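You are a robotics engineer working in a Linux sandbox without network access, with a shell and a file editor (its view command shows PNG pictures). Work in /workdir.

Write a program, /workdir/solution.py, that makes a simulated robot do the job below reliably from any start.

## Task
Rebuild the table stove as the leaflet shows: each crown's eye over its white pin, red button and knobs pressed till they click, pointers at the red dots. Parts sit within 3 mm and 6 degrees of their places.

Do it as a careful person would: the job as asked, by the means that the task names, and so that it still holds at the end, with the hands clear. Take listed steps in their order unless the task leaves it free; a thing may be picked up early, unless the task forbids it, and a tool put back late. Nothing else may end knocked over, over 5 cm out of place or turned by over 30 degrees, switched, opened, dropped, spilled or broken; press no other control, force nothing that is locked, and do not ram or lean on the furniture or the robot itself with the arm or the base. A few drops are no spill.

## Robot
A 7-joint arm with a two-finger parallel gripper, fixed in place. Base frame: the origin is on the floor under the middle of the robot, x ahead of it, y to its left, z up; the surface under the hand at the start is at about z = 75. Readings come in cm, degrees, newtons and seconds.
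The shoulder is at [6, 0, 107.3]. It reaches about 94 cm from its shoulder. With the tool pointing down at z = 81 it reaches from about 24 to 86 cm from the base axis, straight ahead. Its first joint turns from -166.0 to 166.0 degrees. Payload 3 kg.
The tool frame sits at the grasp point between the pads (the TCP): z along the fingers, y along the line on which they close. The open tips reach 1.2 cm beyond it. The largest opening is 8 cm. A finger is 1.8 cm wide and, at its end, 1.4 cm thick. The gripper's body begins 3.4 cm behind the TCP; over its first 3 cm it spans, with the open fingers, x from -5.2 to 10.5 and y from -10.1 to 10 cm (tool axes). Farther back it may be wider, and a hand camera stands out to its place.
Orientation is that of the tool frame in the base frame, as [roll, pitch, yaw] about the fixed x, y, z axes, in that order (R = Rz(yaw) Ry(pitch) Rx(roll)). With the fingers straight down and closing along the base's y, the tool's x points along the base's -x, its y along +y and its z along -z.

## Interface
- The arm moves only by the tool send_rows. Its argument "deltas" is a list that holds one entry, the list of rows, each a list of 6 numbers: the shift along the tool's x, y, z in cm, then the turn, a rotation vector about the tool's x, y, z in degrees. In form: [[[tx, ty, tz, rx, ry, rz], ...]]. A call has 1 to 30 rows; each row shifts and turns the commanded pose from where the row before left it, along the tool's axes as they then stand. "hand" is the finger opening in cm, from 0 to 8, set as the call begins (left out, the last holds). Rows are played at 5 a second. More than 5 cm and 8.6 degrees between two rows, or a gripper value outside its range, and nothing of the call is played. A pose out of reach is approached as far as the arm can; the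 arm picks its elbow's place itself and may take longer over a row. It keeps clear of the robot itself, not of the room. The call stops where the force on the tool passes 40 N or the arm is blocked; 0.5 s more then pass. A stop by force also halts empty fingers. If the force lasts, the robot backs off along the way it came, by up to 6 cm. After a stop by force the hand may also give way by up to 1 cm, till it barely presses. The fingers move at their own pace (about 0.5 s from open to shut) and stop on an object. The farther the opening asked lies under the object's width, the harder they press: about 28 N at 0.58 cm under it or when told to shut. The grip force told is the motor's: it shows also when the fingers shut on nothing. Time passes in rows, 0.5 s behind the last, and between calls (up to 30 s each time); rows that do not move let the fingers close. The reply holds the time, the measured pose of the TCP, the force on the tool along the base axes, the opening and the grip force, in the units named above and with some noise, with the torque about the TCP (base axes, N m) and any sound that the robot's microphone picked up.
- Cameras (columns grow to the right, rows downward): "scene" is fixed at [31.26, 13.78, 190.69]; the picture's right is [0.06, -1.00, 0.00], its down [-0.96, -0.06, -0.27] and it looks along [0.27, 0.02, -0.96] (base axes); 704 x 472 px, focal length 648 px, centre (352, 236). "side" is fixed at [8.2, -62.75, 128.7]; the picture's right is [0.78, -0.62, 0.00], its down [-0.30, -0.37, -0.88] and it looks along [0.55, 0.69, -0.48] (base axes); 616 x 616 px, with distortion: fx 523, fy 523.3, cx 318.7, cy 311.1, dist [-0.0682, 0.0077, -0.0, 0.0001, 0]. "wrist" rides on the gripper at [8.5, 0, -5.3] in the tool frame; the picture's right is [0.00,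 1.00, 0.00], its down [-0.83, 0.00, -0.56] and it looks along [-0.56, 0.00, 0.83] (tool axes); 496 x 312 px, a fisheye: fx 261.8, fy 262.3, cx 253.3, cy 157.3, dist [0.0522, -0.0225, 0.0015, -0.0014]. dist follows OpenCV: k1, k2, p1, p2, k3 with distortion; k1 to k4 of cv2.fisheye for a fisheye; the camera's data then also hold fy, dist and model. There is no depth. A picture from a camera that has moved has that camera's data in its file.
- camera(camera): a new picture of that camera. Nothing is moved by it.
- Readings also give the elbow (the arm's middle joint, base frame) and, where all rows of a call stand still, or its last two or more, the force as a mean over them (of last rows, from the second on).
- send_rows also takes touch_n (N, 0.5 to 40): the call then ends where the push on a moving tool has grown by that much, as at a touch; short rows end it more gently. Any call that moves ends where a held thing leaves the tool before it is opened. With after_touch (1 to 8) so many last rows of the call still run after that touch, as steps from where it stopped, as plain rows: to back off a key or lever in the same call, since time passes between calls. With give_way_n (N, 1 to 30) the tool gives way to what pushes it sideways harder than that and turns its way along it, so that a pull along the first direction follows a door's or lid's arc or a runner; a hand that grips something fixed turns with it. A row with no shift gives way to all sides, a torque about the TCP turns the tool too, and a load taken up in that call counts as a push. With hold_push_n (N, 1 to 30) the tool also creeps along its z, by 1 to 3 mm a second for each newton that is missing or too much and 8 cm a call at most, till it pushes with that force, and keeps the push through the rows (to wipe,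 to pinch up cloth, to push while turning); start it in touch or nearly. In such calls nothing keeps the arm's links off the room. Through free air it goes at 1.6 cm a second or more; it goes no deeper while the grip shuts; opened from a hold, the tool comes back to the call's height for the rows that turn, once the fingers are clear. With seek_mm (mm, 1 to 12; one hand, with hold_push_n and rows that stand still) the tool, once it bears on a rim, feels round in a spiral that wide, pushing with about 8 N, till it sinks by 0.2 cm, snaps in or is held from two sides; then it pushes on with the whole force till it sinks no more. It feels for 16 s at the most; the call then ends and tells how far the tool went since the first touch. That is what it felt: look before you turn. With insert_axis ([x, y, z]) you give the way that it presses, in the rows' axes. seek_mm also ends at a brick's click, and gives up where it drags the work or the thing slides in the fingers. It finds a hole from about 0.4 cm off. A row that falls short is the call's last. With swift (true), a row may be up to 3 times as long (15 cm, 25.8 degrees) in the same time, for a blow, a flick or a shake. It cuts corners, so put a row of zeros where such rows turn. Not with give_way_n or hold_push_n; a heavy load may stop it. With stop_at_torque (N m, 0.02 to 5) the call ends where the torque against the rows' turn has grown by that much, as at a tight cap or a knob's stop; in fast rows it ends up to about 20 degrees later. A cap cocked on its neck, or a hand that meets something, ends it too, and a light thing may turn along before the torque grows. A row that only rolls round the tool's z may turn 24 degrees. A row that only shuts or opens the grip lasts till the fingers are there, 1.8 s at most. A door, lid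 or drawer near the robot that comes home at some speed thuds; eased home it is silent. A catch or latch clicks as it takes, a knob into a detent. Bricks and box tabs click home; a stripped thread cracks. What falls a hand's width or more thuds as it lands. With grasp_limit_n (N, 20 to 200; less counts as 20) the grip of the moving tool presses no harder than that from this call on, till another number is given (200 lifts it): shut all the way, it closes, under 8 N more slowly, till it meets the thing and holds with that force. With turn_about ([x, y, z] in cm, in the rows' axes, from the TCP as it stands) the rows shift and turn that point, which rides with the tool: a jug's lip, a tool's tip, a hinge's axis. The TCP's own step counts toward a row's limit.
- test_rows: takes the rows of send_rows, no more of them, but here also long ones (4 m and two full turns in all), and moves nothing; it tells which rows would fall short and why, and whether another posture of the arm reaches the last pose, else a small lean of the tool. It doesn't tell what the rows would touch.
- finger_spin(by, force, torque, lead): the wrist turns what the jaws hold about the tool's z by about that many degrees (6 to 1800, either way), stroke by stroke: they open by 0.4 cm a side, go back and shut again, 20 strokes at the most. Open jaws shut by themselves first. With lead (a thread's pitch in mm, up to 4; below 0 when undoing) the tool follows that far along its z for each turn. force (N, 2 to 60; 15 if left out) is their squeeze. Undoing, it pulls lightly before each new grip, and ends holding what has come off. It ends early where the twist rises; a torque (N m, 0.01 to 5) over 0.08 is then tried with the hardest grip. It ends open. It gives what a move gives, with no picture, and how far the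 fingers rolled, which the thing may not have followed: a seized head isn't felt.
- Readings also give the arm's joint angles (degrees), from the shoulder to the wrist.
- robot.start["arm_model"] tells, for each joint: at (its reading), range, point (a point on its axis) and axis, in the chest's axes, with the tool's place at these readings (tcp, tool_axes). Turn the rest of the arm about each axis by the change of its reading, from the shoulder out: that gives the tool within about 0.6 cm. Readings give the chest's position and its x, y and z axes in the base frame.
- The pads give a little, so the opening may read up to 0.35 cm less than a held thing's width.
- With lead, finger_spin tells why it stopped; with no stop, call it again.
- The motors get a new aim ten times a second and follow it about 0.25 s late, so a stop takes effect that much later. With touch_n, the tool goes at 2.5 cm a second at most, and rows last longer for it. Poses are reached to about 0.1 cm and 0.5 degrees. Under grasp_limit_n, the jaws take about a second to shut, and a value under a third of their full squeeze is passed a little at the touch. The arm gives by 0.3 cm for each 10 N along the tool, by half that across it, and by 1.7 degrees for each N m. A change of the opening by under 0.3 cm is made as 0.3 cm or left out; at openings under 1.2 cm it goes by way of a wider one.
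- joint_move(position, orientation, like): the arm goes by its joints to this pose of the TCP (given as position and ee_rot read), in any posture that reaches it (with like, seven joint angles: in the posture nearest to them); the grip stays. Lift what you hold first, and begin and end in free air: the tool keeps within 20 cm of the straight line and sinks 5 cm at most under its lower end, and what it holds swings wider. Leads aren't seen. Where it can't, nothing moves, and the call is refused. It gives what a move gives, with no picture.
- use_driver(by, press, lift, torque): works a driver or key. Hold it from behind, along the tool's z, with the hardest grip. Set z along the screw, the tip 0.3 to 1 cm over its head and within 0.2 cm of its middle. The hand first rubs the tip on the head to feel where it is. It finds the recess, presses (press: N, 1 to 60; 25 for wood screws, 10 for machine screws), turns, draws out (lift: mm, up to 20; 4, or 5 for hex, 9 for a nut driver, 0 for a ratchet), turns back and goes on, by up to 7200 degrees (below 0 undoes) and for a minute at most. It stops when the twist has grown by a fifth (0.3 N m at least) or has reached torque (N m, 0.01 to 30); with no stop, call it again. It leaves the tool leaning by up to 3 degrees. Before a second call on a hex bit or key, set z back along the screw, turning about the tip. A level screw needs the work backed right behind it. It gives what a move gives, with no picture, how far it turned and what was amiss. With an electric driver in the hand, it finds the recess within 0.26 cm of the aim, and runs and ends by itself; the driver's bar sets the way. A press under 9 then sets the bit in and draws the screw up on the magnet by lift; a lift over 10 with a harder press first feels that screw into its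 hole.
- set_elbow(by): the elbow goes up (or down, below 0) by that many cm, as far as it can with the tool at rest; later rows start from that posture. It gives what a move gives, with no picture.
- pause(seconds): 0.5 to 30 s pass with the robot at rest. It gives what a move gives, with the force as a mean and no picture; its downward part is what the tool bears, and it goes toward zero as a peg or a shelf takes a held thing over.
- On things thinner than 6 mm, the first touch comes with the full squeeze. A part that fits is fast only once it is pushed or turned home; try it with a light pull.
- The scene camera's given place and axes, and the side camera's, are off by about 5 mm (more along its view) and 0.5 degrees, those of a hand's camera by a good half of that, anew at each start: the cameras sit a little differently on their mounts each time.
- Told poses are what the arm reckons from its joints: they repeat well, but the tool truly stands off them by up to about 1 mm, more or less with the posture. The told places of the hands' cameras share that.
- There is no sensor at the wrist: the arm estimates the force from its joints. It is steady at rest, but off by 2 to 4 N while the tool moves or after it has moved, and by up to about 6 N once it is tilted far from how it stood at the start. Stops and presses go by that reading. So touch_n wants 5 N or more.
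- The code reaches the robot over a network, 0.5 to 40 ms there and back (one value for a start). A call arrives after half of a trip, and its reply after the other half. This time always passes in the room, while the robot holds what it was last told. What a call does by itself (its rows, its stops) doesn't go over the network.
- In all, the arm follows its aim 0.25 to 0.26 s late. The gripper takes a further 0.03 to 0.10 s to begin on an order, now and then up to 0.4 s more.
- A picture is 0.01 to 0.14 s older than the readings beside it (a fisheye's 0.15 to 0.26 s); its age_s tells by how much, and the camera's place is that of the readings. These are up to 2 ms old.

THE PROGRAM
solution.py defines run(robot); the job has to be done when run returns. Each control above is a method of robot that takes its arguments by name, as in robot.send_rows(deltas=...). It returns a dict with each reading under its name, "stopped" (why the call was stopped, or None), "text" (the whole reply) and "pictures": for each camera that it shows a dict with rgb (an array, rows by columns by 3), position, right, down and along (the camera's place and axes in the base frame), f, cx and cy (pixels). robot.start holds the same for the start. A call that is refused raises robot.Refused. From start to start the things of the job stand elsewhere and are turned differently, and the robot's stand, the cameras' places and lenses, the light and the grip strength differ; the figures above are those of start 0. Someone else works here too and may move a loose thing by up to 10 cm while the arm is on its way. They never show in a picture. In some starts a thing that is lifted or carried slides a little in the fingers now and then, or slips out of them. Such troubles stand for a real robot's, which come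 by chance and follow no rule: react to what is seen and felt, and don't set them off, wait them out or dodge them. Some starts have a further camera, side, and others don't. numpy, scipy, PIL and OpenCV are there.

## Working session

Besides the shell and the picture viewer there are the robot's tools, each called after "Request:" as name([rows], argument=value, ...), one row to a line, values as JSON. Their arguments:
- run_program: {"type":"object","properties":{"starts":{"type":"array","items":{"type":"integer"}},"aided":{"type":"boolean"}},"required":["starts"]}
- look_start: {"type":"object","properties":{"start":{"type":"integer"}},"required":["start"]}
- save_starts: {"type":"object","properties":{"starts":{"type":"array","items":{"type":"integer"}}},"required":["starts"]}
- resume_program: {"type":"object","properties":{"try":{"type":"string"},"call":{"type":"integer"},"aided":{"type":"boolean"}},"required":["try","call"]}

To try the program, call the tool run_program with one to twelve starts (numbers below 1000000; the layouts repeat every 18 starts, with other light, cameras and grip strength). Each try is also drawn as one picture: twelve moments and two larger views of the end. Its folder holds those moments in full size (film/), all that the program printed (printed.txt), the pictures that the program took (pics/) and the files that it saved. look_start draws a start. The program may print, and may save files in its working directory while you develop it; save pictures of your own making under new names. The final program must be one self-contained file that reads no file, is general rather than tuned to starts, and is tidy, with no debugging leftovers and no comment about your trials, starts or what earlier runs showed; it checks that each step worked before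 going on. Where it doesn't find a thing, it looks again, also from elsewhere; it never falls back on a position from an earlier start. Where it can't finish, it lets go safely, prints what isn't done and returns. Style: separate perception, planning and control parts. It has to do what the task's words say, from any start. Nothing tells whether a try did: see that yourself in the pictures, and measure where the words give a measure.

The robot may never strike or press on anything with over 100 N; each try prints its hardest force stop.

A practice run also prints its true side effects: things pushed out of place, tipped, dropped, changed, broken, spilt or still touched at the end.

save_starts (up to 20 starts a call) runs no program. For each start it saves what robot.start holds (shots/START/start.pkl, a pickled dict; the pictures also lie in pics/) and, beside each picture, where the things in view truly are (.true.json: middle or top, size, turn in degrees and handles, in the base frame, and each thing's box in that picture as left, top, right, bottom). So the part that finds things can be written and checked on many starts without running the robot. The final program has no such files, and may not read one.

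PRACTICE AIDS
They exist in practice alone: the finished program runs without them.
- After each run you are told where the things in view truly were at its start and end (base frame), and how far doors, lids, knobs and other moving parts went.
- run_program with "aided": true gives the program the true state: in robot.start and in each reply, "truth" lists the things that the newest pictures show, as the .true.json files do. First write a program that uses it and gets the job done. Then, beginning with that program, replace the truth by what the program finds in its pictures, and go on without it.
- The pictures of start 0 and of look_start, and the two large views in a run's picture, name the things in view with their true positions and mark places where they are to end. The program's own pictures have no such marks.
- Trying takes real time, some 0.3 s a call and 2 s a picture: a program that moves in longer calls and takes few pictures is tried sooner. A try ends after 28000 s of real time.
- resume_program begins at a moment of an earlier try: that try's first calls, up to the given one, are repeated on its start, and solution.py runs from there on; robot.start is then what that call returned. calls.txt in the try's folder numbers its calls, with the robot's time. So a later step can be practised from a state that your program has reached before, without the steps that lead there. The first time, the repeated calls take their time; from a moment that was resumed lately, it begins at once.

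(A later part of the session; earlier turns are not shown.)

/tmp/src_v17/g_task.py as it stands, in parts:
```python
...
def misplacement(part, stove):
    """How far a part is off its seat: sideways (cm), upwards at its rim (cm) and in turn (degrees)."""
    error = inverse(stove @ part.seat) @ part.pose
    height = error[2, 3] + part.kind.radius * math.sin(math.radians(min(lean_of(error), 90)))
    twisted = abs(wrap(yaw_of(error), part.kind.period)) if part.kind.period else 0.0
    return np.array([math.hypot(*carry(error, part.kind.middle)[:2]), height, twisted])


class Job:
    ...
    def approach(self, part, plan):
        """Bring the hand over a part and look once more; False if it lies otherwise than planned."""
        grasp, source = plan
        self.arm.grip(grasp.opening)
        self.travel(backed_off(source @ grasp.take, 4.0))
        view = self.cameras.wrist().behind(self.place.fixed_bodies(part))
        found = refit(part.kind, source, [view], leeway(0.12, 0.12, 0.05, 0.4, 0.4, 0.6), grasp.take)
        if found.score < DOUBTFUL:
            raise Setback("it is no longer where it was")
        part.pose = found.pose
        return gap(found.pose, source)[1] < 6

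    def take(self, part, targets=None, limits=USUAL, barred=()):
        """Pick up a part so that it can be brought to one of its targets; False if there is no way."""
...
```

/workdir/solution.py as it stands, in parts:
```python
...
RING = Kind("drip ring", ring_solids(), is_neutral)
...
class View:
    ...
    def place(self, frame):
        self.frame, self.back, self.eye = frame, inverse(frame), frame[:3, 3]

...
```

```bash
cd /workdir; grep -n "AT_A_GLANCE\|ON_CLOSE_LOOK\|ON_INSPECTION" src/*.py; grep -n "def misplacement" -A22 src/*.py; sed -n 1,40p src/g_task.py; grep -n "def advance" -A60 src/g_task.py; sed -n 95,125p runs/079_start262/calls.txt | cut -c1-200
```

```text
src/g_task.py:10:AT_A_GLANCE, ON_CLOSE_LOOK, ON_INSPECTION = (0.26, 0.28, 3.5), (0.32, 0.38, 5.0), (0.4, 0.6, 6.0)
src/g_task.py:411:        near = (misplacement(part, self.place.stove) < 2 * np.array(ON_CLOSE_LOOK)).all()
src/g_task.py:412:        return near and (part.clicked or part.kind not in CLICKING) and self.passes_close_look(part, ON_CLOSE_LOOK)
src/g_task.py:418:        return (self.track_stove(views, part.seat) and self.sits_well(part, views, AT_A_GLANCE)
src/g_task.py:419:                or self.passes_close_look(part, ON_CLOSE_LOOK))
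src/g_task.py:433:                part.seated = self.sits_well(part, views, ON_INSPECTION) or self.passes_close_look(part, ON_INSPECTION)
src/g_task.py:13:def misplacement(part, stove):
src/g_task.py-14-    """How far a part is off its seat: sideways (cm), upwards at its rim (cm) and in turn (degrees)."""
src/g_task.py-15-    error = inverse(stove @ part.seat) @ part.pose
src/g_task.py-16-    height = error[2, 3] + part.kind.radius * math.sin(math.radians(min(lean_of(error), 90)))
src/g_task.py-17-    twisted = abs(wrap(yaw_of(error), part.kind.period)) if part.kind.period else 0.0
src/g_task.py-18-    return np.array([math.hypot(*carry(error, part.kind.middle)[:2]), height, twisted])
src/g_task.py-19-
src/g_task.py-20-
src/g_task.py-21-class Job:
src/g_task.py-22-    def __init__(self, robot):
src/g_task.py-23-        self.arm = Arm(robot)
src/g_task.py-24-        self.cameras = Cameras(robot, self.arm)
src/g_task.py-25-        self.place = Workplace()
src/g_task.py-26-        self.first_view = View(robot.start["pictures"]["scene"])
src/g_task.py-27-        self.held = self.grasp = self.goal = self.tangle = None
src/g_task.py-28-        self.shunned, self.side, self.disturbed, self.cloth_astray = [], -1, False, False
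src/g_task.py-29-
src/g_task.py-30-    # ---- getting about ------------------------------------------------------
src/g_task.py-31-
src/g_task.py-32-    def room(self, *without):
src/g_task.py-33-        return Room(self.place, self.arm.shoulder, self.held, *without)
src/g_task.py-34-
src/g_task.py-35-    def travel(self, goal, load=None):
# ============================================================================
# The job: look, take, carry, seat and check each part in turn
# ============================================================================

STEPS, SETBACKS = 30, 5  # how many steps a part may take, and how often the same setback may befall it
PULLS, RETURNS = 7, 5  # how often a caught cloth is pulled at, and how often it is then moved towards its place
ENTRY = {RING: 0.5, LARGE_CROWN: 0.9, SMALL_CROWN: 0.9, LARGE_LID: 0.7, SMALL_LID: 0.7,
         SUPPORT: 0.7, KNOB: 1.4, BUTTON: 1.0}  # height over its seat at which a part begins to engage
CLICKING = (KNOB, BUTTON)
AT_A_GLANCE, ON_CLOSE_LOOK, ON_INSPECTION = (0.26, 0.28, 3.5), (0.32, 0.38, 5.0), (0.4, 0.6, 6.0)


def misplacement(part, stove):
    """How far a part is off its seat: sideways (cm), upwards at its rim (cm) and in turn (degrees)."""
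    error = inverse(stove @ part.seat) @ part.pose
    height = error[2, 3] + part.kind.radius * math.sin(math.radians(min(lean_of(error), 90)))
    twisted = abs(wrap(yaw_of(error), part.kind.period)) if part.kind.period else 0.0
    return np.array([math.hypot(*carry(error, part.kind.middle)[:2]), height, twisted])


class Job:
    def __init__(self, robot):
        self.arm = Arm(robot)
        self.cameras = Cameras(robot, self.arm)
        self.place = Workplace()
        self.first_view = View(robot.start["pictures"]["scene"])
        self.held = self.grasp = self.goal = self.tangle = None
        self.shunned, self.side, self.disturbed, self.cloth_astray = [], -1, False, False

    # ---- getting about ------------------------------------------------------

    def room(self, *without):
        return Room(self.place, self.arm.shoulder, self.held, *without)

    def travel(self, goal, load=None):
        if self.arm.wrist_flipped or self.arm.elbow_drift > (75 if self.held else 48):
            self.arm.draw_in(Posture(self.arm.shoulder, self.arm.pose).bearing)
        if self.held:
            load = load_of(self.held.kind, self.grasp)
        legs = route(self.room(), self.arm.pose, self.arm.roll, goal, self.arm.width, load)
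604:    def advance(self, part):
605-        """Seat a part, or do what has to be done first."""
606-        found = self.locate(part)
607-        part.seated = found and self.is_home(part)
608-        if self.disturbed:
609-            self.inspect()
610-        if part is not self.next_part():
611-            return
612-        for other in self.place.in_the_way(part):
613-            other.seated = False
614-            if self.locate(other) and self.place.on_stove(other.middle):
615-                self.make_room(other)
616-                return
617-        if not found:
618-            if not self.uncover(part):
619-                raise Setback("it is not to be seen")
620-        elif part.on_cloth:
621-            self.untangle(part)
622-        elif self.tangle and part.kind is SUPPORT:
623-            self.put_cloth_back(part)
624-        elif self.take(part, lambda _: self.seats(part)):
625-            self.seat(part)
626-            part.seated = self.verify(part)
627-            if not part.seated:
628-                self.disturbed = True
629-                raise Setback("it does not sit right")
630-        else:
631-            self.make_room(part)
632-
633-    def next_part(self):
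634-        return next((part for part in self.place.parts if not part.seated), None)
635-
636-    def rebuild(self):
637-        self.get_bearings()
638-        steps, setbacks = collections.Counter(), collections.Counter()
639-        while max(steps.values(), default=0) < STEPS and max(setbacks.values(), default=0) < SETBACKS:
640-            part = self.next_part()
641-            steps[part] += 1
642-            try:
643-                if part is None:
644-                    self.inspect()
645-                    if self.next_part() is None:
646-                        return
647-                else:
648-                    self.advance(part)
649-            except Setback as setback:
650-                print(f"The {part.name if part else 'last look'}: {setback}.")
651-                setbacks[part, str(setback)] += 1
652-                self.let_go()
653-        raise Impasse("too many attempts have failed")
654-
655-    def undone(self):
656-        undone = [f"the {part.name} is not on its seat" for part in self.place.parts if not part.seated]
657-        return undone + (["a cloth is not back in its place"] if self.tangle or self.cloth_astray else [])
658-
659-
660-def run(robot):
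661-    job = Job(robot)
662-    try:
663-        job.rebuild()
664-        job.park()
95 162.7 s send_rows
96 164.6 s send_rows
97 165.7 s send_rows
98 165.8 s camera
99 166.7 s send_rows
100 170.4 s send_rows
101 172.3 s send_rows
102 172.3 s camera
103 174.7 s send_rows
104 175.8 s send_rows
105 175.9 s camera
106 178.3 s send_rows
107 184.9 s send_rows
108 186.4 s send_rows
109 187.6 s send_rows
110 187.6 s camera
111 188.5 s send_rows
112 189.2 s send_rows
113 191.8 s send_rows
114 193.3 s send_rows
115 195.7 s send_rows
116 196.5 s send_rows
117 203.1 s send_rows
118 204.6 s send_rows
119 205.5 s send_rows
120 206.7 s send_rows
121 210.9 s send_rows
122 212.3 s send_rows
123 213.8 s send_rows
124 215.3 s send_rows
125 216.1 s send_rows
```

```bash
cd /workdir; cat runs/079_start262/printed.txt | head -30; ls runs/079_start262 runs/079_start262/pics | head -100; cat dev/lib.py; grep -n "^class Kind" -A30 src/b_models.py; grep -n "^RING\|^SUPPORT\|^KNOB\|^BUTTON\|^CLICKING" -A3 src/b_models.py
```

```text
The stove is rebuilt.
runs/079_start262:
calls.txt
film
film.png
pics
printed.txt
solution.py

runs/079_start262/pics:
000_scene.json
000_scene.png
000_side.json
000_side.png
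000_wrist.json
000_wrist.png
004_wrist.json
004_wrist.png
008_wrist.json
008_wrist.png
011_wrist.json
011_wrist.png
016_wrist.json
016_wrist.png
020_wrist.json
020_wrist.png
024_wrist.json
024_wrist.png
028_scene.json
028_scene.png
033_wrist.json
033_wrist.png
039_wrist.json
039_wrist.png
045_wrist.json
045_wrist.png
053_wrist.json
053_wrist.png
059_wrist.json
059_wrist.png
064_wrist.json
064_wrist.png
076_wrist.json
076_wrist.png
081_wrist.json
081_wrist.png
084_wrist.json
084_wrist.png
090_wrist.json
090_wrist.png
097_wrist.json
097_wrist.png
103_wrist.json
103_wrist.png
108_wrist.json
108_wrist.png
119_wrist.json
119_wrist.png
124_wrist.json
124_wrist.png
127_wrist.json
127_wrist.png
133_wrist.json
133_wrist.png
154_wrist.json
154_wrist.png
157_wrist.json
157_wrist.png
163_wrist.json
163_wrist.png
170_wrist.json
170_wrist.png
175_wrist.json
175_wrist.png
179_wrist.json
179_wrist.png
190_wrist.json
190_wrist.png
193_wrist.json
193_wrist.png
197_wrist.json
197_wrist.png
202_wrist.json
202_wrist.png
210_wrist.json
210_wrist.png
213_wrist.json
213_wrist.png
216_wrist.json
216_wrist.png
226_wrist.json
226_wrist.png
229_wrist.json
229_wrist.png
232_wrist.json
232_wrist.png
238_wrist.json
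238_wrist.png
244_wrist.json
244_wrist.png
249_wrist.json
import glob,pickle,sys,os,time
sys.path.insert(0,'/workdir/dev')
from mont import mont
for f in sorted(glob.glob('/workdir/src/*.py')): exec(compile(open(f).read(),f,'exec'))
def load(run): return {s['name']:s for s in pickle.load(open(glob.glob(f'/workdir/runs/{run}*/shots.pkl')[0],'rb'))}
def draw(view,items,centre=None,size=None,sc=3,gamma=0.65):
    im=(255*(view.rgb[:,:,::-1]/255.)**gamma).astype(np.uint8)
    o=np.zeros(2)
    if centre is not None:
        c=view.project(np.array(centre,float)); o=np.round(c-size/2)
        im=cv2.warpAffine(im,np.float32([[1,0,-o[0]],[0,1,-o[1]]]),(size,size))
    im=cv2.resize(im,None,fx=sc,fy=sc,interpolation=cv2.INTER_CUBIC)
    for m,T in items:
        ol=Outline(m,T,view,3.0)
        if not len(ol.points): continue
        ol.search(T,2.0); ms=ol.misses(T)
        for p,me,d in zip(ol.pixels(T),ol.merit,ms):
            col=(0,255,0) if me>0.4 and abs(d)<0.7 else (0,0,255)
            q=((p-o+0.5)*sc-0.5)*8
            cv2.circle(im,(int(q[0]),int(q[1])),6,col,-1,cv2.LINE_AA,3)
    return im
def rect(view,T,half,res):
    hx,hy=(half,half) if np.isscalar(half) else half
    X,Y=np.meshgrid(np.arange(-hx,hx,res),np.arange(hy,-hy,-res))
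    return np.clip(sample(view.rgb,view.project(carry(T,np.stack([X,Y,0*X],-1))))[:,:,::-1],0,255).astype(np.uint8)
import json
def st(i): return pickle.load(open(f'/workdir/shots/{i}/start.pkl','rb'))
def truth(i):
    d={}
    for f in glob.glob(f'/workdir/shots/{i}/pics/*.true.json'):
        for t in json.load(open(f))['things']: d[(t['name'],tuple(t['centre']))]=t
    return list(d.values())
def tool_of(p): return pose(p['tcp'],Rotation.from_euler('xyz',p['ee_rot'],degrees=True).as_matrix())
def P(T): return f"({T[0,3]:.2f} {T[1,3]:.2f} {T[2,3]:.2f} yaw {yaw_of(T):.1f} lean {lean_of(T):.1f})"
def U(T): u=untwist(T); return f"[{u[0]:.2f} {u[1]:.2f} {u[2]:.2f} | {np.degrees(u[3]):.1f} {np.degrees(u[4]):.1f} {np.degrees(u[5]):.1f}]"
def place_of(i):
    d=pickle.load(open('/workdir/dev/places.pkl','rb'))[i]; w=Workplace(); w.stove,w.board,w.leaflet=d['stove'],d['board'],d['leaflet']
    for p,T in zip(w.parts,d['parts']): p.pose=T
    return w
def desc(sh,T):
    p=Posture(sh,T); l,h=lean_and_heading(T); return f"head {h:.0f} lean {np.degrees(np.linalg.norm(l)):.0f} reach {p.reach:.1f} bend {p.bend:.0f} swiv {p.swivel:.0f} roll {p.roll:.0f}"
import re
class Rec:
    def __init__(s,run):
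        s.dir=glob.glob(f'/workdir/runs/{run}*')[0]; s.log=pickle.load(open(s.dir+'/rec.pkl','rb')); s.txt=open(s.dir+'/log.txt').read()
        m=re.findall(r'corr \[(.*?)\]',s.txt); u=np.array(m[-1].replace('|','').split(),float) if m else np.zeros(6); s.corr=twist(np.r_[u[:3],np.radians(u[3:])])
    def state(s,i):
        while 'position' not in s.log[i][2]: i-=1
        return s.log[i][2]
    def tool(s,i): r=s.state(i); return pose(r['position'],Rotation.from_euler('xyz',r['ee_rot'],degrees=True).as_matrix())
    def pics(s,a,b): return [i for i in range(a,min(b+1,len(s.log))) if s.log[i][0]=='camera']
    def view(s,i):
        (n,p),=s.log[i][2]['pictures'].items(); p=dict(p); p['rgb']=cv2.imdecode(p['rgb'],1)
        return View(p,s.corr).behind([(finger_shadow(s.state(i)['grip_width']),s.tool(i))]) if n=='wrist' else View(p)
def grid(ims,n,path='/workdir/v/a.png'):
    ims=list(ims)
    while len(ims)%n: ims.append(0*ims[0])
    cv2.imwrite(path,np.vstack([np.hstack(ims[i:i+n]) for i in range(0,len(ims),n)]))
class Replay:
    class Refused(Exception): pass
    class End(Exception): pass
    def __init__(s,run,upto=10**9):
        s.rec=Rec(run); s.i=0; s.upto=upto; s.start=s._dec(s.rec.log[0][2])
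    def _dec(s,o):
        o=dict(o)
        if 'pictures' in o: o['pictures']={n:{**p,'rgb':cv2.imdecode(p['rgb'],1)} for n,p in o['pictures'].items()}
        return o
    def __getattr__(s,n):
        def call(**k):
            s.i+=1
            if s.i>s.upto or s.rec.log[s.i][0]!=n: raise Replay.End(f'{s.i} {n}')
            return s._dec(s.rec.log[s.i][2])
        return call
def place_at(r,n):
    snap=pickle.load(open(r.dir+'/snap.pkl','rb')); s=snap[max(k for k in snap if k<=n)]; r.corr=s['corr']['wrist']
    w=Workplace(); w.stove,w.board,w.leaflet=s['stove'],s['board'],s['leaflet']
    for p,(T,se) in zip(w.parts,s['parts']): p.pose,p.seated=T,se
    return w
def case(c):
    w=Workplace(); w.stove,w.board,w.leaflet=c['stove'],c['board'],c['leaflet']
    for p,(T,se) in zip(w.parts,c['parts']): p.pose,p.seated=T,se
    p=w.parts[c['k']]
    views=[View({**pic,'rgb':cv2.imdecode(pic['rgb'],1)},c['corr']).behind([(finger_shadow(g),tool)]).behind(w.fixed_bodies(p)) for pic,g,tool in c['raw']]
    return w,p,views
94:class Kind:
95-    """A kind of part: a round core, marks that show its turn, and after how many degrees these repeat."""
96-
97-    def __init__(self, name, solids, hue, period=0):
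98-        self.name, self.hue, self.period = name, hue, period
99-        self.model, self.core = Model(solids), Model(solids[:1])
100-        self.marks = Model(solids[1:]) if period else None
101-        self.cloud = self.model.skin(0.35)
102-        self.middle = self.core.centres[0]
103-        self.radius = np.hypot(*self.core.skin(1).T[:2]).max()
104-        self.wide, self.flat = self.radius > 5, self.radius > 2
105-
106-
107-RING = Kind("drip ring", ring_solids(), is_neutral)
108-LARGE_CROWN = Kind("large crown", crown_solids(2.8, 1.47, 1.25, 3.3), is_brass, 360)
109-SMALL_CROWN = Kind("small crown", crown_solids(2.1, 1.07, 0.86, 2.6), is_brass, 360)
110-LARGE_LID = Kind("large lid", lid_solids(2.79, 1.15), is_neutral)
111-SMALL_LID = Kind("small lid", lid_solids(2.09, 0.77), is_neutral)
112-SUPPORT = Kind("pan support", support_solids(), is_neutral, 90)
113-KNOB = Kind("knob", knob_solids(), is_neutral, 360)
114-BUTTON = Kind("red button", button_solids(), is_red)
115-GLINTING_SUPPORT = Model(support_solids(tone=0))
116-SPIGOT_RADII = {LARGE_LID: 1.15, SMALL_LID: 0.77}
117-
118-LEAFLET_STEPS = [
119-    ("left drip ring", RING, LARGE_BURNER), ("right drip ring", RING, SMALL_BURNER),
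120-    ("large crown", LARGE_CROWN, LARGE_BURNER @ shift(z=0.45)),
121-    ("small crown", SMALL_CROWN, SMALL_BURNER @ shift(z=0.45)),
122-    ("large lid", LARGE_LID, LARGE_BURNER @ shift(z=1.78)),
123-    ("small lid", SMALL_LID, SMALL_BURNER @ shift(z=1.78)),
124-    ("left pan support", SUPPORT, LARGE_BURNER), ("right pan support", SUPPORT, SMALL_BURNER),
11:KNOB_SPINDLES, BUTTON_SPINDLE = (shift(-8.8, -8.4), shift(8.8, -8.4)), shift(0, -8.4)
12-QUARTERS = [turn("z", angle) for angle in (45, 135, 225, 315)]
13-
14-
--
107:RING = Kind("drip ring", ring_solids(), is_neutral)
108-LARGE_CROWN = Kind("large crown", crown_solids(2.8, 1.47, 1.25, 3.3), is_brass, 360)
109-SMALL_CROWN = Kind("small crown", crown_solids(2.1, 1.07, 0.86, 2.6), is_brass, 360)
110-LARGE_LID = Kind("large lid", lid_solids(2.79, 1.15), is_neutral)
--
112:SUPPORT = Kind("pan support", support_solids(), is_neutral, 90)
113:KNOB = Kind("knob", knob_solids(), is_neutral, 360)
114:BUTTON = Kind("red button", button_solids(), is_red)
115-GLINTING_SUPPORT = Model(support_solids(tone=0))
116-SPIGOT_RADII = {LARGE_LID: 1.15, SMALL_LID: 0.77}
117-
```

```bash
cd /workdir; python - <<'P'
p='src/g_task.py'; s=open(p).read()
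s=s.replace('''(0.32, 0.38, 5.0), (0.4, 0.6, 6.0)
''','''(0.32, 0.38, 5.0), (0.4, 0.6, 6.0)
RING_SHARES = (1, 0.55, 1)  # of these limits, for a ring: it stands only a little high when it rides on the burner
''')
s=s.replace('''        part.pose = found.pose
        return bool((misplacement(part, self.place.stove) < limits).all())
''','''        part.pose = found.pose
        limits = np.multiply(limits, RING_SHARES if kind is RING else 1)
        return bool((misplacement(part, self.place.stove) < limits).all())
''')
open(p,'w').write(s)
P
./build.sh; diff /tmp/solution_v17.py solution.py; awk 'length>120' solution.py | wc -l; grep -n "open(\|pickle\|truth" solution.py; cp solution.py /tmp/solution_v18.py; cp -r src /tmp/src_v18
```

```text
import 0.6
1942a1943
> RING_SHARES = (1, 0.55, 1)  # of these limits, for a ring: it stands only a little high when it rides on the burner
2333a2335
>         limits = np.multiply(limits, RING_SHARES if kind is RING else 1)
0
988:def in_the_open(point, view, workplace):
1006:                and in_the_open(point, view, workplace) and isolation(kind, pose(point), view) > 0.4):
1166:        if len(rated) < 40 and in_the_open(point, view, workplace):
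```

Request:
run_program(starts=[262,263,264,265,266,267,268,269,270,271,272,273])

```text
start 262: the program ran to its end; ended at 707 s after 479 calls; force stops 0; side effects: none; picture: runs/080_start262/film.png
truly, at the start (base frame, cm): cream table stove middle [67.7, 16.0, 80.0], turned -90.0 degrees; steel drip ring middle [61.5, 51.0, 76.9], turned -90.0 degrees; large brass crown middle [82.4, 39.4, 77.2], turned -115.0 degrees; large black burner lid middle [73.2, 39.6, 76.9], turned -90.0 degrees; round pan support middle [78.5, 51.2, 78.5], turned -100.0 degrees; steel drip ring middle [53.2, -19.0, 76.8], turned 95.0 degrees; small brass crown middle [83.6, -11.0, 77.2], turned 63.0 degrees; small black burner lid middle [75.7, -9.8, 76.9], turned 15.0 degrees; round pan support middle [77.0, -27.5, 78.0], turned 101.0 degrees; black stove knob middle [65.5, 39.6, 77.4], turned -60.0 degrees; black stove knob middle [64.4, -12.0, 77.4], turned -47.0 degrees; red spark button middle [48.8, -8.1, 75.9], turned 102.0 degrees
truly, at the end (base frame, cm): cream table stove middle [67.7, 16.0, 80.0], turned -90.0 degrees; steel drip ring middle [70.0, 24.9, 82.4], turned -170.0 degrees; large brass crown middle [70.7, 24.8, 83.2], turned -88.0 degrees; large black burner lid middle [70.1, 24.8, 84.3], turned -177.0 degrees; round pan support middle [70.2, 24.8, 84.0], turned 0.0 degrees; steel drip ring middle [70.0, 7.1, 82.4], turned 54.0 degrees; small brass crown middle [70.6, 7.3, 83.2], turned -90.0 degrees; small black burner lid middle [70.0, 7.3, 84.3], turned -105.0 degrees; round pan support middle [70.0, 7.3, 84.0], turned -90.0 degrees; black stove knob middle [58.4, 24.8, 83.0], turned -90.0 degrees; black stove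 knob middle [58.4, 7.2, 83.0], turned -90.0 degrees; red spark button middle [58.4, 16.0, 82.6], turned 108.0 degrees
The stove is rebuilt.

start 263: the program ran to its end; ended at 675 s after 463 calls; force stops 0; side effects: none; picture: runs/080_start263/film.png
truly, at the start (base frame, cm): cream table stove middle [41.7, 47.8, 79.5], turned -122.0 degrees; steel drip ring middle [14.5, 72.5, 76.9], turned -45.0 degrees; large brass crown middle [37.5, 79.0, 77.2], turned -70.0 degrees; large black burner lid middle [30.8, 72.7, 76.9], turned -45.0 degrees; round pan support middle [26.4, 84.6, 78.5], turned -55.0 degrees; steel drip ring middle [67.0, 15.8, 76.9], turned 166.0 degrees; small brass crown middle [70.5, 46.0, 77.2], turned -20.0 degrees; small black burner lid middle [64.2, 39.3, 76.9], turned -45.0 degrees; round pan support middle [84.6, 31.1, 78.0], turned 31.0 degrees; black stove knob middle [24.7, 61.9, 77.4], turned -140.0 degrees; black stove knob middle [53.6, 28.3, 77.4], turned 36.0 degrees; red spark button middle [53.0, 20.7, 75.9], turned 82.0 degrees
truly, at the end (base frame, cm): cream table stove middle [41.7, 47.8, 79.5], turned -122.0 degrees; steel drip ring middle [48.4, 53.8, 82.3], turned 119.0 degrees; large brass crown middle [48.9, 53.6, 83.1], turned -122.0 degrees; large black burner lid middle [48.6, 53.9, 84.2], turned 49.0 degrees; round pan support middle [48.4, 53.9, 83.9], turned 58.0 degrees; steel drip ring middle [39.1, 39.1, 81.6], turned -130.0 degrees; small brass crown middle [39.5, 38.8, 82.4], turned -123.0 degrees; small black burner lid middle [39.1, 39.1, 83.5], turned 133.0 degrees; round pan support middle [39.0, 39.0, 83.2], turned -122.0 degrees; black stove knob middle [38.5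, 60.2, 82.7], turned -122.0 degrees; black stove knob middle [29.1, 45.3, 82.0], turned -122.0 degrees; red spark button middle [33.8, 52.7, 82.0], turned 180.0 degrees
The stove is rebuilt.

start 264: the program ran to its end; ended at 637 s after 450 calls; force stops 0; side effects: none; picture: runs/080_start264/film.png
truly, at the start (base frame, cm): cream table stove middle [62.7, 21.0, 80.0], turned -90.0 degrees; steel drip ring middle [56.5, 56.0, 76.9], turned -90.0 degrees; large brass crown middle [77.4, 44.4, 77.2], turned -115.0 degrees; large black burner lid middle [68.2, 44.6, 76.9], turned -90.0 degrees; round pan support middle [73.5, 56.2, 78.5], turned -100.0 degrees; steel drip ring middle [48.9, -16.9, 76.9], turned 178.0 degrees; small brass crown middle [77.4, -2.4, 77.2], turned -65.0 degrees; small black burner lid middle [66.3, -1.3, 76.9], turned -87.0 degrees; round pan support middle [71.5, -21.3, 78.0], turned 96.0 degrees; black stove knob middle [60.5, 44.6, 77.4], turned -60.0 degrees; black stove knob middle [60.5, -2.6, 77.4], turned -120.0 degrees; red spark button middle [43.7, -6.1, 75.9], turned 2.0 degrees
truly, at the end (base frame, cm): cream table stove middle [62.7, 21.0, 80.0], turned -90.0 degrees; steel drip ring middle [65.1, 29.8, 82.4], turned -156.0 degrees; large brass crown middle [65.6, 29.8, 83.2], turned -91.0 degrees; large black burner lid middle [65.0, 29.8, 84.3], turned 175.0 degrees; round pan support middle [65.1, 29.8, 84.0], turned 0.0 degrees; steel drip ring middle [65.2, 12.1, 82.4], turned 149.0 degrees; small brass crown middle [65.6, 12.3, 83.2], turned -91.0 degrees; small black burner lid middle [65.0, 12.3, 84.3], turned -35.0 degrees; round pan support middle [65.1, 12.2, 84.0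], turned 0.0 degrees; black stove knob middle [53.4, 29.8, 83.0], turned -91.0 degrees; black stove knob middle [53.4, 12.2, 83.0], turned -90.0 degrees; red spark button middle [53.4, 21.0, 82.6], turned 12.0 degrees
The stove is rebuilt.

start 265: the program ran to its end; ended at 698 s after 484 calls; force stops 0; side effects: none; picture: runs/080_start265/film.png
truly, at the start (base frame, cm): cream table stove middle [62.7, 21.0, 80.0], turned -90.0 degrees; steel drip ring middle [56.5, 56.0, 76.9], turned -90.0 degrees; large brass crown middle [77.4, 44.4, 77.2], turned -115.0 degrees; large black burner lid middle [68.2, 44.6, 76.9], turned -90.0 degrees; round pan support middle [73.5, 56.2, 78.5], turned -100.0 degrees; steel drip ring middle [49.3, -15.8, 76.9], turned 135.0 degrees; small brass crown middle [77.4, -2.4, 77.2], turned -65.0 degrees; small black burner lid middle [68.2, -2.6, 76.9], turned -90.0 degrees; round pan support middle [73.5, -14.2, 78.5], turned -80.0 degrees; black stove knob middle [60.5, 44.6, 77.4], turned -60.0 degrees; black stove knob middle [60.9, -10.5, 77.4], turned 104.0 degrees; red spark button middle [46.4, -4.1, 75.9], turned 68.0 degrees
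truly, at the end (base frame, cm): cream table stove middle [62.7, 21.0, 80.0], turned -90.0 degrees; steel drip ring middle [65.1, 29.8, 82.4], turned -166.0 degrees; large brass crown middle [65.7, 29.9, 83.2], turned -90.0 degrees; large black burner lid middle [65.2, 29.8, 84.3], turned 5.0 degrees; round pan support middle [65.1, 29.8, 84.0], turned 0.0 degrees; steel drip ring middle [65.0, 12.2, 82.4], turned 159.0 degrees; small brass crown middle [65.6, 12.2, 83.2], turned -90.0 degrees; small black burner lid middle [65.0, 12.2, 84.3], turned -178.0 degrees; round pan support middle [65.1, 12.2, 84.0], turned 180.0 degrees; black stove knob middle [53.4, 29.8, 83.0], turned -90.0 degrees; black stove knob middle [53.4, 12.2, 83.0], turned -90.0 degrees; red spark button middle [53.4, 21.0, 82.6], turned 48.0 degrees
The left knob: it is no longer where it was.
The stove is rebuilt.

start 266: the program ran to its end; ended at 1304 s after 771 calls; force stops 0; side effects: none; picture: runs/080_start266/film.png
truly, at the start (base frame, cm): cream table stove middle [55.5, 9.5, 79.4], turned -159.0 degrees; steel drip ring middle [56.5, 46.0, 76.9], turned -90.0 degrees; large brass crown middle [77.4, 34.4, 77.2], turned -115.0 degrees; large black burner lid middle [68.2, 34.6, 76.9], turned -90.0 degrees; round pan support middle [73.5, 46.2, 78.5], turned -100.0 degrees; steel drip ring middle [52.2, -28.4, 76.9], turned -135.0 degrees; small brass crown middle [82.3, -15.0, 77.2], turned -57.0 degrees; small black burner lid middle [68.2, -12.6, 76.9], turned -90.0 degrees; round pan support middle [74.2, -31.0, 78.0], turned 106.0 degrees; black stove knob middle [60.5, 34.6, 77.4], turned -60.0 degrees; black stove knob middle [60.5,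 -12.6, 77.4], turned -120.0 degrees; red spark button middle [53.3, -15.2, 77.1], turned 10.0 degrees; grey stove board middle [65.7, 11.0, 75.6], turned -90.0 degrees
truly, at the end (base frame, cm): cream table stove middle [55.5, 9.5, 79.4], turned -159.0 degrees; steel drip ring middle [64.5, 10.4, 82.2], turned 141.0 degrees; large brass crown middle [64.6, 9.8, 83.0], turned -160.0 degrees; large black burner lid middle [64.3, 10.3, 84.1], turned -132.0 degrees; round pan support middle [64.4, 10.3, 83.8], turned 21.0 degrees; steel drip ring middle [47.9, 4.1, 81.5], turned -81.0 degrees; small brass crown middle [42.5, 32.1, 76.0], turned -91.0 degrees; small black burner lid middle [42.0, 32.2, 77.1], turned -82.0 degrees; round pan support middle [63.4, -18.7, 78.5], turned -90.0 degrees; black stove knob middle [60.2, 21.3, 82.7], turned -159.0 degrees; black stove knob middle [43.8, 15.0, 82.0], turned -159.0 degrees; red spark button middle [52.0, 18.1, 82.0], turned 51.0 degrees
The small crown: the arm fell short of its goal.
The small crown: the arm fell short of its goal.
Stopped: it found no way there; nothing moved.
Not done: the small crown is not on its seat; the small lid is not on its seat; the right pan support is not on its seat.

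start 267: the program ran to its end; ended at 1185 s after 765 calls; force stops 0; side effects: none; picture: runs/080_start267/film.png
truly, at the start (base frame, cm): cream table stove middle [62.7, 21.0, 80.0], turned -90.0 degrees; steel drip ring middle [56.5, 56.0, 76.9], turned -90.0 degrees; large brass crown middle [77.4, 44.4, 77.2], turned -115.0 degrees; large black burner lid middle [68.2, 44.6, 76.9], turned -90.0 degrees; round pan support middle [73.5, 56.2, 78.5], turned -100.0 degrees; steel drip ring middle [48.5, -18.9, 76.6], turned -17.0 degrees; small brass crown middle [77.4, -2.4, 77.2], turned -65.0 degrees; small black burner lid middle [68.2, -2.6, 76.9], turned -90.0 degrees; round pan support middle [77.8, -22.6, 78.0], turned -68.0 degrees; black stove knob middle [60.5, 44.6, 77.4], turned -60.0 degrees; black stove knob middle [61.5, -9.2, 77.4], turned 6.0 degrees; red spark button middle [53.5, -4.9, 77.1], turned -132.0 degrees
truly, at the end (base frame, cm): cream table stove middle [62.7, 21.0, 80.0], turned -90.0 degrees; steel drip ring middle [65.1, 29.8, 82.4], turned -166.0 degrees; large brass crown middle [65.6, 29.9, 83.2], turned -90.0 degrees; large black burner lid middle [65.0, 29.8, 84.3], turned -177.0 degrees; round pan support middle [65.1, 29.8, 84.0], turned 0.0 degrees; steel drip ring middle [65.1, 12.1, 82.4], turned -41.0 degrees; small brass crown middle [65.7, 12.3, 83.2], turned -90.0 degrees; small black burner lid middle [65.0, 12.3, 84.3], turned 170.0 degrees; round pan support middle [65.2, 12.2, 84.0], turned -90.0 degrees; black stove knob middle [53.4, 29.8, 83.0], turned -90.0 degrees; black stove knob middle [53.4, 12.2, 83.0], turned -90.0 degrees; red spark button middle [53.4, 21.0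, 82.6], turned -115.0 degrees
The right pan support: the fingers did not close on the cloth.
The stove is rebuilt.

start 268: the program ran to its end; ended at 666 s after 462 calls; force stops 0; side effects: none; picture: runs/080_start268/film.png
truly, at the start (base frame, cm): cream table stove middle [56.3, 15.7, 79.4], turned -15.0 degrees; steel drip ring middle [56.5, 51.0, 76.9], turned -90.0 degrees; large brass crown middle [77.4, 39.4, 77.2], turned -115.0 degrees; large black burner lid middle [68.2, 39.6, 76.9], turned -90.0 degrees; round pan support middle [73.5, 51.2, 78.5], turned -100.0 degrees; steel drip ring middle [49.8, -19.7, 76.9], turned 60.0 degrees; small brass crown middle [78.0, -10.0, 77.2], turned 22.0 degrees; small black burner lid middle [68.2, -7.6, 76.9], turned -90.0 degrees; round pan support middle [73.8, -23.6, 78.5], turned 18.0 degrees; black stove knob middle [59.6, 37.5, 77.4], turned 110.0 degrees; black stove knob middle [57.3, -8.2, 77.4], turned -100.0 degrees; red spark button middle [53.2, -7.6, 77.1], turned -90.0 degrees
truly, at the end (base frame, cm): cream table stove middle [56.3, 15.7, 79.4], turned -15.0 degrees; steel drip ring middle [48.2, 20.4, 81.5], turned -162.0 degrees; large brass crown middle [48.5, 20.9, 82.3], turned -15.0 degrees; large black burner lid middle [48.2, 20.4, 83.4], turned -76.0 degrees; round pan support middle [48.2, 20.4, 83.1], turned 75.0 degrees; steel drip ring middle [65.3, 15.8, 82.2], turned -121.0 degrees; small brass crown middle [65.4, 16.3, 83.0], turned -15.0 degrees; small black burner lid middle [65.1, 15.9, 84.1], turned 142.0 degrees; round pan support middle [65.2, 15.9, 83.8], turned -15.0 degrees; black stove knob middle [45.2, 9.1, 82.0], turned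 -15.0 degrees; black stove knob middle [62.2, 4.5, 82.7], turned -15.0 degrees; red spark button middle [53.7, 6.8, 82.0], turned 43.0 degrees
The stove is rebuilt.

start 269: the program ran to its end; ended at 720 s after 502 calls; force stops 0; side effects: none; picture: runs/080_start269/film.png
truly, at the start (base frame, cm): cream table stove middle [62.7, 21.0, 80.0], turned -90.0 degrees; steel drip ring middle [56.5, 56.0, 76.9], turned -90.0 degrees; large brass crown middle [77.4, 44.4, 77.2], turned -115.0 degrees; large black burner lid middle [68.2, 44.6, 76.9], turned -90.0 degrees; round pan support middle [73.5, 56.2, 78.5], turned -100.0 degrees; steel drip ring middle [53.2, -23.4, 76.7], turned 41.0 degrees; small brass crown middle [77.4, -2.4, 77.2], turned -65.0 degrees; small black burner lid middle [68.2, -2.6, 76.9], turned -90.0 degrees; round pan support middle [75.0, -21.6, 78.0], turned 35.0 degrees; black stove knob middle [60.5, 44.6, 77.4], turned -60.0 degrees; black stove knob middle [60.5, -2.6, 77.4], turned -120.0 degrees; red spark button middle [45.9, -11.8, 75.9], turned -49.0 degrees
truly, at the end (base frame, cm): cream table stove middle [62.7, 21.0, 80.0], turned -90.0 degrees; steel drip ring middle [65.0, 29.8, 82.4], turned -173.0 degrees; large brass crown middle [65.7, 29.8, 83.2], turned -90.0 degrees; large black burner lid middle [65.2, 29.8, 84.3], turned -35.0 degrees; round pan support middle [65.2, 29.8, 84.0], turned 0.0 degrees; steel drip ring middle [65.0, 12.1, 82.4], turned -80.0 degrees; small brass crown middle [65.7, 12.1, 83.2], turned -90.0 degrees; small black burner lid middle [65.0, 12.1, 84.3], turned -129.0 degrees; round pan support middle [65.1, 12.2, 84.0], turned -90.0 degrees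; black stove knob middle [53.4, 29.8, 83.0], turned -89.0 degrees; black stove knob middle [53.4, 12.2, 83.0], turned -90.0 degrees; red spark button middle [53.4, 21.0, 82.6], turned -28.0 degrees
The left knob: it can't be seated as it is held.
The stove is rebuilt.

start 270: the program ran to its end; ended at 716 s after 483 calls; force stops 0; side effects: none; picture: runs/080_start270/film.png
truly, at the start (base frame, cm): cream table stove middle [58.4, 20.5, 79.4], turned 176.0 degrees; steel drip ring middle [56.5, 56.0, 76.9], turned -90.0 degrees; large brass crown middle [77.4, 44.4, 77.2], turned -115.0 degrees; large black burner lid middle [68.2, 44.6, 76.9], turned -90.0 degrees; round pan support middle [73.5, 56.2, 78.5], turned -100.0 degrees; steel drip ring middle [47.6, -18.1, 76.7], turned -56.0 degrees; small brass crown middle [79.1, -5.6, 77.2], turned -124.0 degrees; small black burner lid middle [64.7, 0.9, 76.9], turned -163.0 degrees; round pan support middle [68.8, -22.4, 78.0], turned 57.0 degrees; black stove knob middle [60.5, 44.6, 77.4], turned -60.0 degrees; black stove knob middle [54.5, -4.4, 77.4], turned 69.0 degrees; red spark button middle [44.2, -4.5, 75.9], turned -118.0 degrees
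truly, at the end (base frame, cm): cream table stove middle [58.4, 20.5, 79.4], turned 176.0 degrees; steel drip ring middle [66.9, 17.4, 82.2], turned 45.0 degrees; large brass crown middle [66.8, 17.0, 83.0], turned 175.0 degrees; large black burner lid middle [66.7, 17.5, 84.1], turned -158.0 degrees; round pan support middle [49.3, 18.8, 83.1], turned -4.0 degrees; steel drip ring middle [49.4, 18.8, 81.5], turned -88.0 degrees; small brass crown middle [49.3, 18.3, 82.3], turned 176.0 degrees; small black burner lid middle [49.3, 18.8, 83.4], turned -40.0 degrees; round pan support middle [66.9, 17.5, 83.8], turned -94.0 degrees; black stove knob middle [67.8, 29.1, 82.7], turned 176.0 degrees; black stove knob middle [50.2, 30.5, 82.0], turned 176.0 degrees; red spark button middle [59.0, 29.8, 82.0], turned -17.0 degrees
The large lid: the hand met something on its way down.
The stove is rebuilt.

start 271: the program ran to its end; ended at 1134 s after 729 calls; force stops 0; side effects: none; picture: runs/080_start271/film.png
truly, at the start (base frame, cm): cream table stove middle [62.7, 21.0, 80.0], turned -90.0 degrees; steel drip ring middle [56.5, 56.0, 76.9], turned -90.0 degrees; large brass crown middle [77.4, 44.4, 77.2], turned -115.0 degrees; large black burner lid middle [68.2, 44.6, 76.9], turned -90.0 degrees; round pan support middle [73.5, 56.2, 78.5], turned -100.0 degrees; steel drip ring middle [54.5, -20.1, 76.9], turned 172.0 degrees; small brass crown middle [77.4, -2.4, 77.2], turned -65.0 degrees; small black burner lid middle [68.2, -2.6, 76.9], turned -90.0 degrees; round pan support middle [78.3, -17.0, 78.0], turned 7.0 degrees; black stove knob middle [60.5, 44.6, 77.4], turned -60.0 degrees; black stove knob middle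 [58.4, -10.0, 77.4], turned 100.0 degrees; red spark button middle [55.4, -5.6, 77.1], turned -168.0 degrees; grey stove board middle [65.7, 21.0, 75.6], turned -90.0 degrees
truly, at the end (base frame, cm): cream table stove middle [62.7, 20.9, 80.0], turned -90.0 degrees; steel drip ring middle [65.0, 29.7, 82.4], turned -165.0 degrees; large brass crown middle [65.6, 29.7, 83.2], turned -90.0 degrees; large black burner lid middle [65.0, 29.7, 84.3], turned 133.0 degrees; round pan support middle [65.0, 29.7, 84.0], turned 0.0 degrees; steel drip ring middle [65.2, 12.0, 82.4], turned 156.0 degrees; small brass crown middle [65.7, 12.1, 83.2], turned -90.0 degrees; small black burner lid middle [65.2, 12.1, 84.3], turned -153.0 degrees; round pan support middle [65.2, 12.1, 84.0], turned 0.0 degrees; black stove knob middle [53.4, 29.7, 83.0], turned -90.0 degrees; black stove knob middle [53.4, 12.1, 83.0], turned -89.0 degrees; red spark button middle [53.4, 20.9, 82.6], turned -123.0 degrees
The stove is rebuilt.

start 272: the program ran to its end; ended at 1289 s after 829 calls; force stops 0; side effects: none; picture: runs/080_start272/film.png
truly, at the start (base frame, cm): cream table stove middle [67.7, 16.0, 80.0], turned -90.0 degrees; steel drip ring middle [61.5, 51.0, 76.9], turned -90.0 degrees; large brass crown middle [82.4, 39.4, 77.2], turned -115.0 degrees; large black burner lid middle [73.2, 39.6, 76.9], turned -90.0 degrees; round pan support middle [78.5, 51.2, 78.5], turned -100.0 degrees; steel drip ring middle [52.5, -18.4, 76.7], turned 143.0 degrees; small brass crown middle [81.7, -9.8, 77.2], turned 61.0 degrees; small black burner lid middle [73.2, -7.6, 76.9], turned -90.0 degrees; round pan support middle [83.8, -24.5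, 78.0], turned 14.0 degrees; black stove knob middle [65.5, 39.6, 77.4], turned -60.0 degrees; black stove knob middle [65.5, -7.6, 77.4], turned -120.0 degrees; red spark button middle [63.9, -12.5, 77.1], turned 161.0 degrees; grey stove board middle [70.7, 16.0, 75.6], turned -90.0 degrees
truly, at the end (base frame, cm): cream table stove middle [67.7, 16.0, 80.0], turned -90.0 degrees; steel drip ring middle [70.1, 24.7, 82.4], turned -157.0 degrees; large brass crown middle [70.7, 24.8, 83.2], turned -90.0 degrees; large black burner lid middle [70.2, 24.8, 84.3], turned -153.0 degrees; round pan support middle [70.1, 24.9, 84.0], turned 0.0 degrees; steel drip ring middle [70.0, 7.2, 82.4], turned 105.0 degrees; small brass crown middle [70.7, 7.2, 83.2], turned -90.0 degrees; small black burner lid middle [70.0, 7.1, 84.3], turned -155.0 degrees; round pan support middle [70.0, 7.2, 84.0], turned 0.0 degrees; black stove knob middle [58.4, 24.8, 83.0], turned -90.0 degrees; black stove knob middle [58.4, 7.2, 83.0], turned -90.0 degrees; red spark button middle [58.4, 16.0, 82.6], turned 99.0 degrees
The right pan support: the red button slipped out of the fingers.
The stove is rebuilt.

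start 273: the program ran to its end; ended at 756 s after 531 calls; force stops 0; side effects: none; picture: runs/080_start273/film.png
truly, at the start (base frame, cm): cream table stove middle [43.6, 52.1, 80.0], turned -45.0 degrees; steel drip ring middle [14.5, 72.5, 76.9], turned -45.0 degrees; large brass crown middle [37.5, 79.0, 77.2], turned -70.0 degrees; large black burner lid middle [30.8, 72.7, 76.9], turned -45.0 degrees; round pan support middle [26.4, 84.6, 78.5], turned -55.0 degrees; steel drip ring middle [64.6, 22.0, 76.9], turned -48.0 degrees; small brass crown middle [70.5, 46.0, 77.2], turned -20.0 degrees; small black burner lid middle [64.2, 39.3, 76.9], turned -45.0 degrees; round pan support middle [76.2, 34.9, 78.5], turned -35.0 degrees; black stove knob middle [20.8, 60.0, 77.4], turned -1.0 degrees; black stove knob middle [58.8, 33.9, 77.4], turned -75.0 degrees; red spark button middle [52.8, 20.6, 75.9], turned -23.0 degrees; grey stove board middle [45.8, 54.2, 75.6], turned -45.0 degrees
truly, at the end (base frame, cm): cream table stove middle [43.6, 52.1, 80.0], turned -45.0 degrees; steel drip ring middle [39.0, 60.0, 82.4], turned -124.0 degrees; large brass crown middle [39.5, 60.4, 83.2], turned -44.0 degrees; large black burner lid middle [39.1, 60.0, 84.3], turned -86.0 degrees; round pan support middle [39.1, 60.1, 84.0], turned 45.0 degrees; steel drip ring middle [51.6, 47.5, 82.4], turned -26.0 degrees; small brass crown middle [52.0, 48.0, 83.2], turned -46.0 degrees; small black burner lid middle [51.6, 47.6, 84.3], turned -42.0 degrees; round pan support middle [51.6, 47.7, 84.0], turned 135.0 degrees; black stove knob middle [30.8, 51.8, 83.0], turned -45.0 degrees; black stove knob middle [43.3, 39.3, 83.0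], turned -45.0 degrees; red spark button middle [37.1, 45.5, 82.6], turned -34.0 degrees
The small lid: it is no longer where it was.
The right knob: the stove is not where it was seen.
The stove is rebuilt.
```

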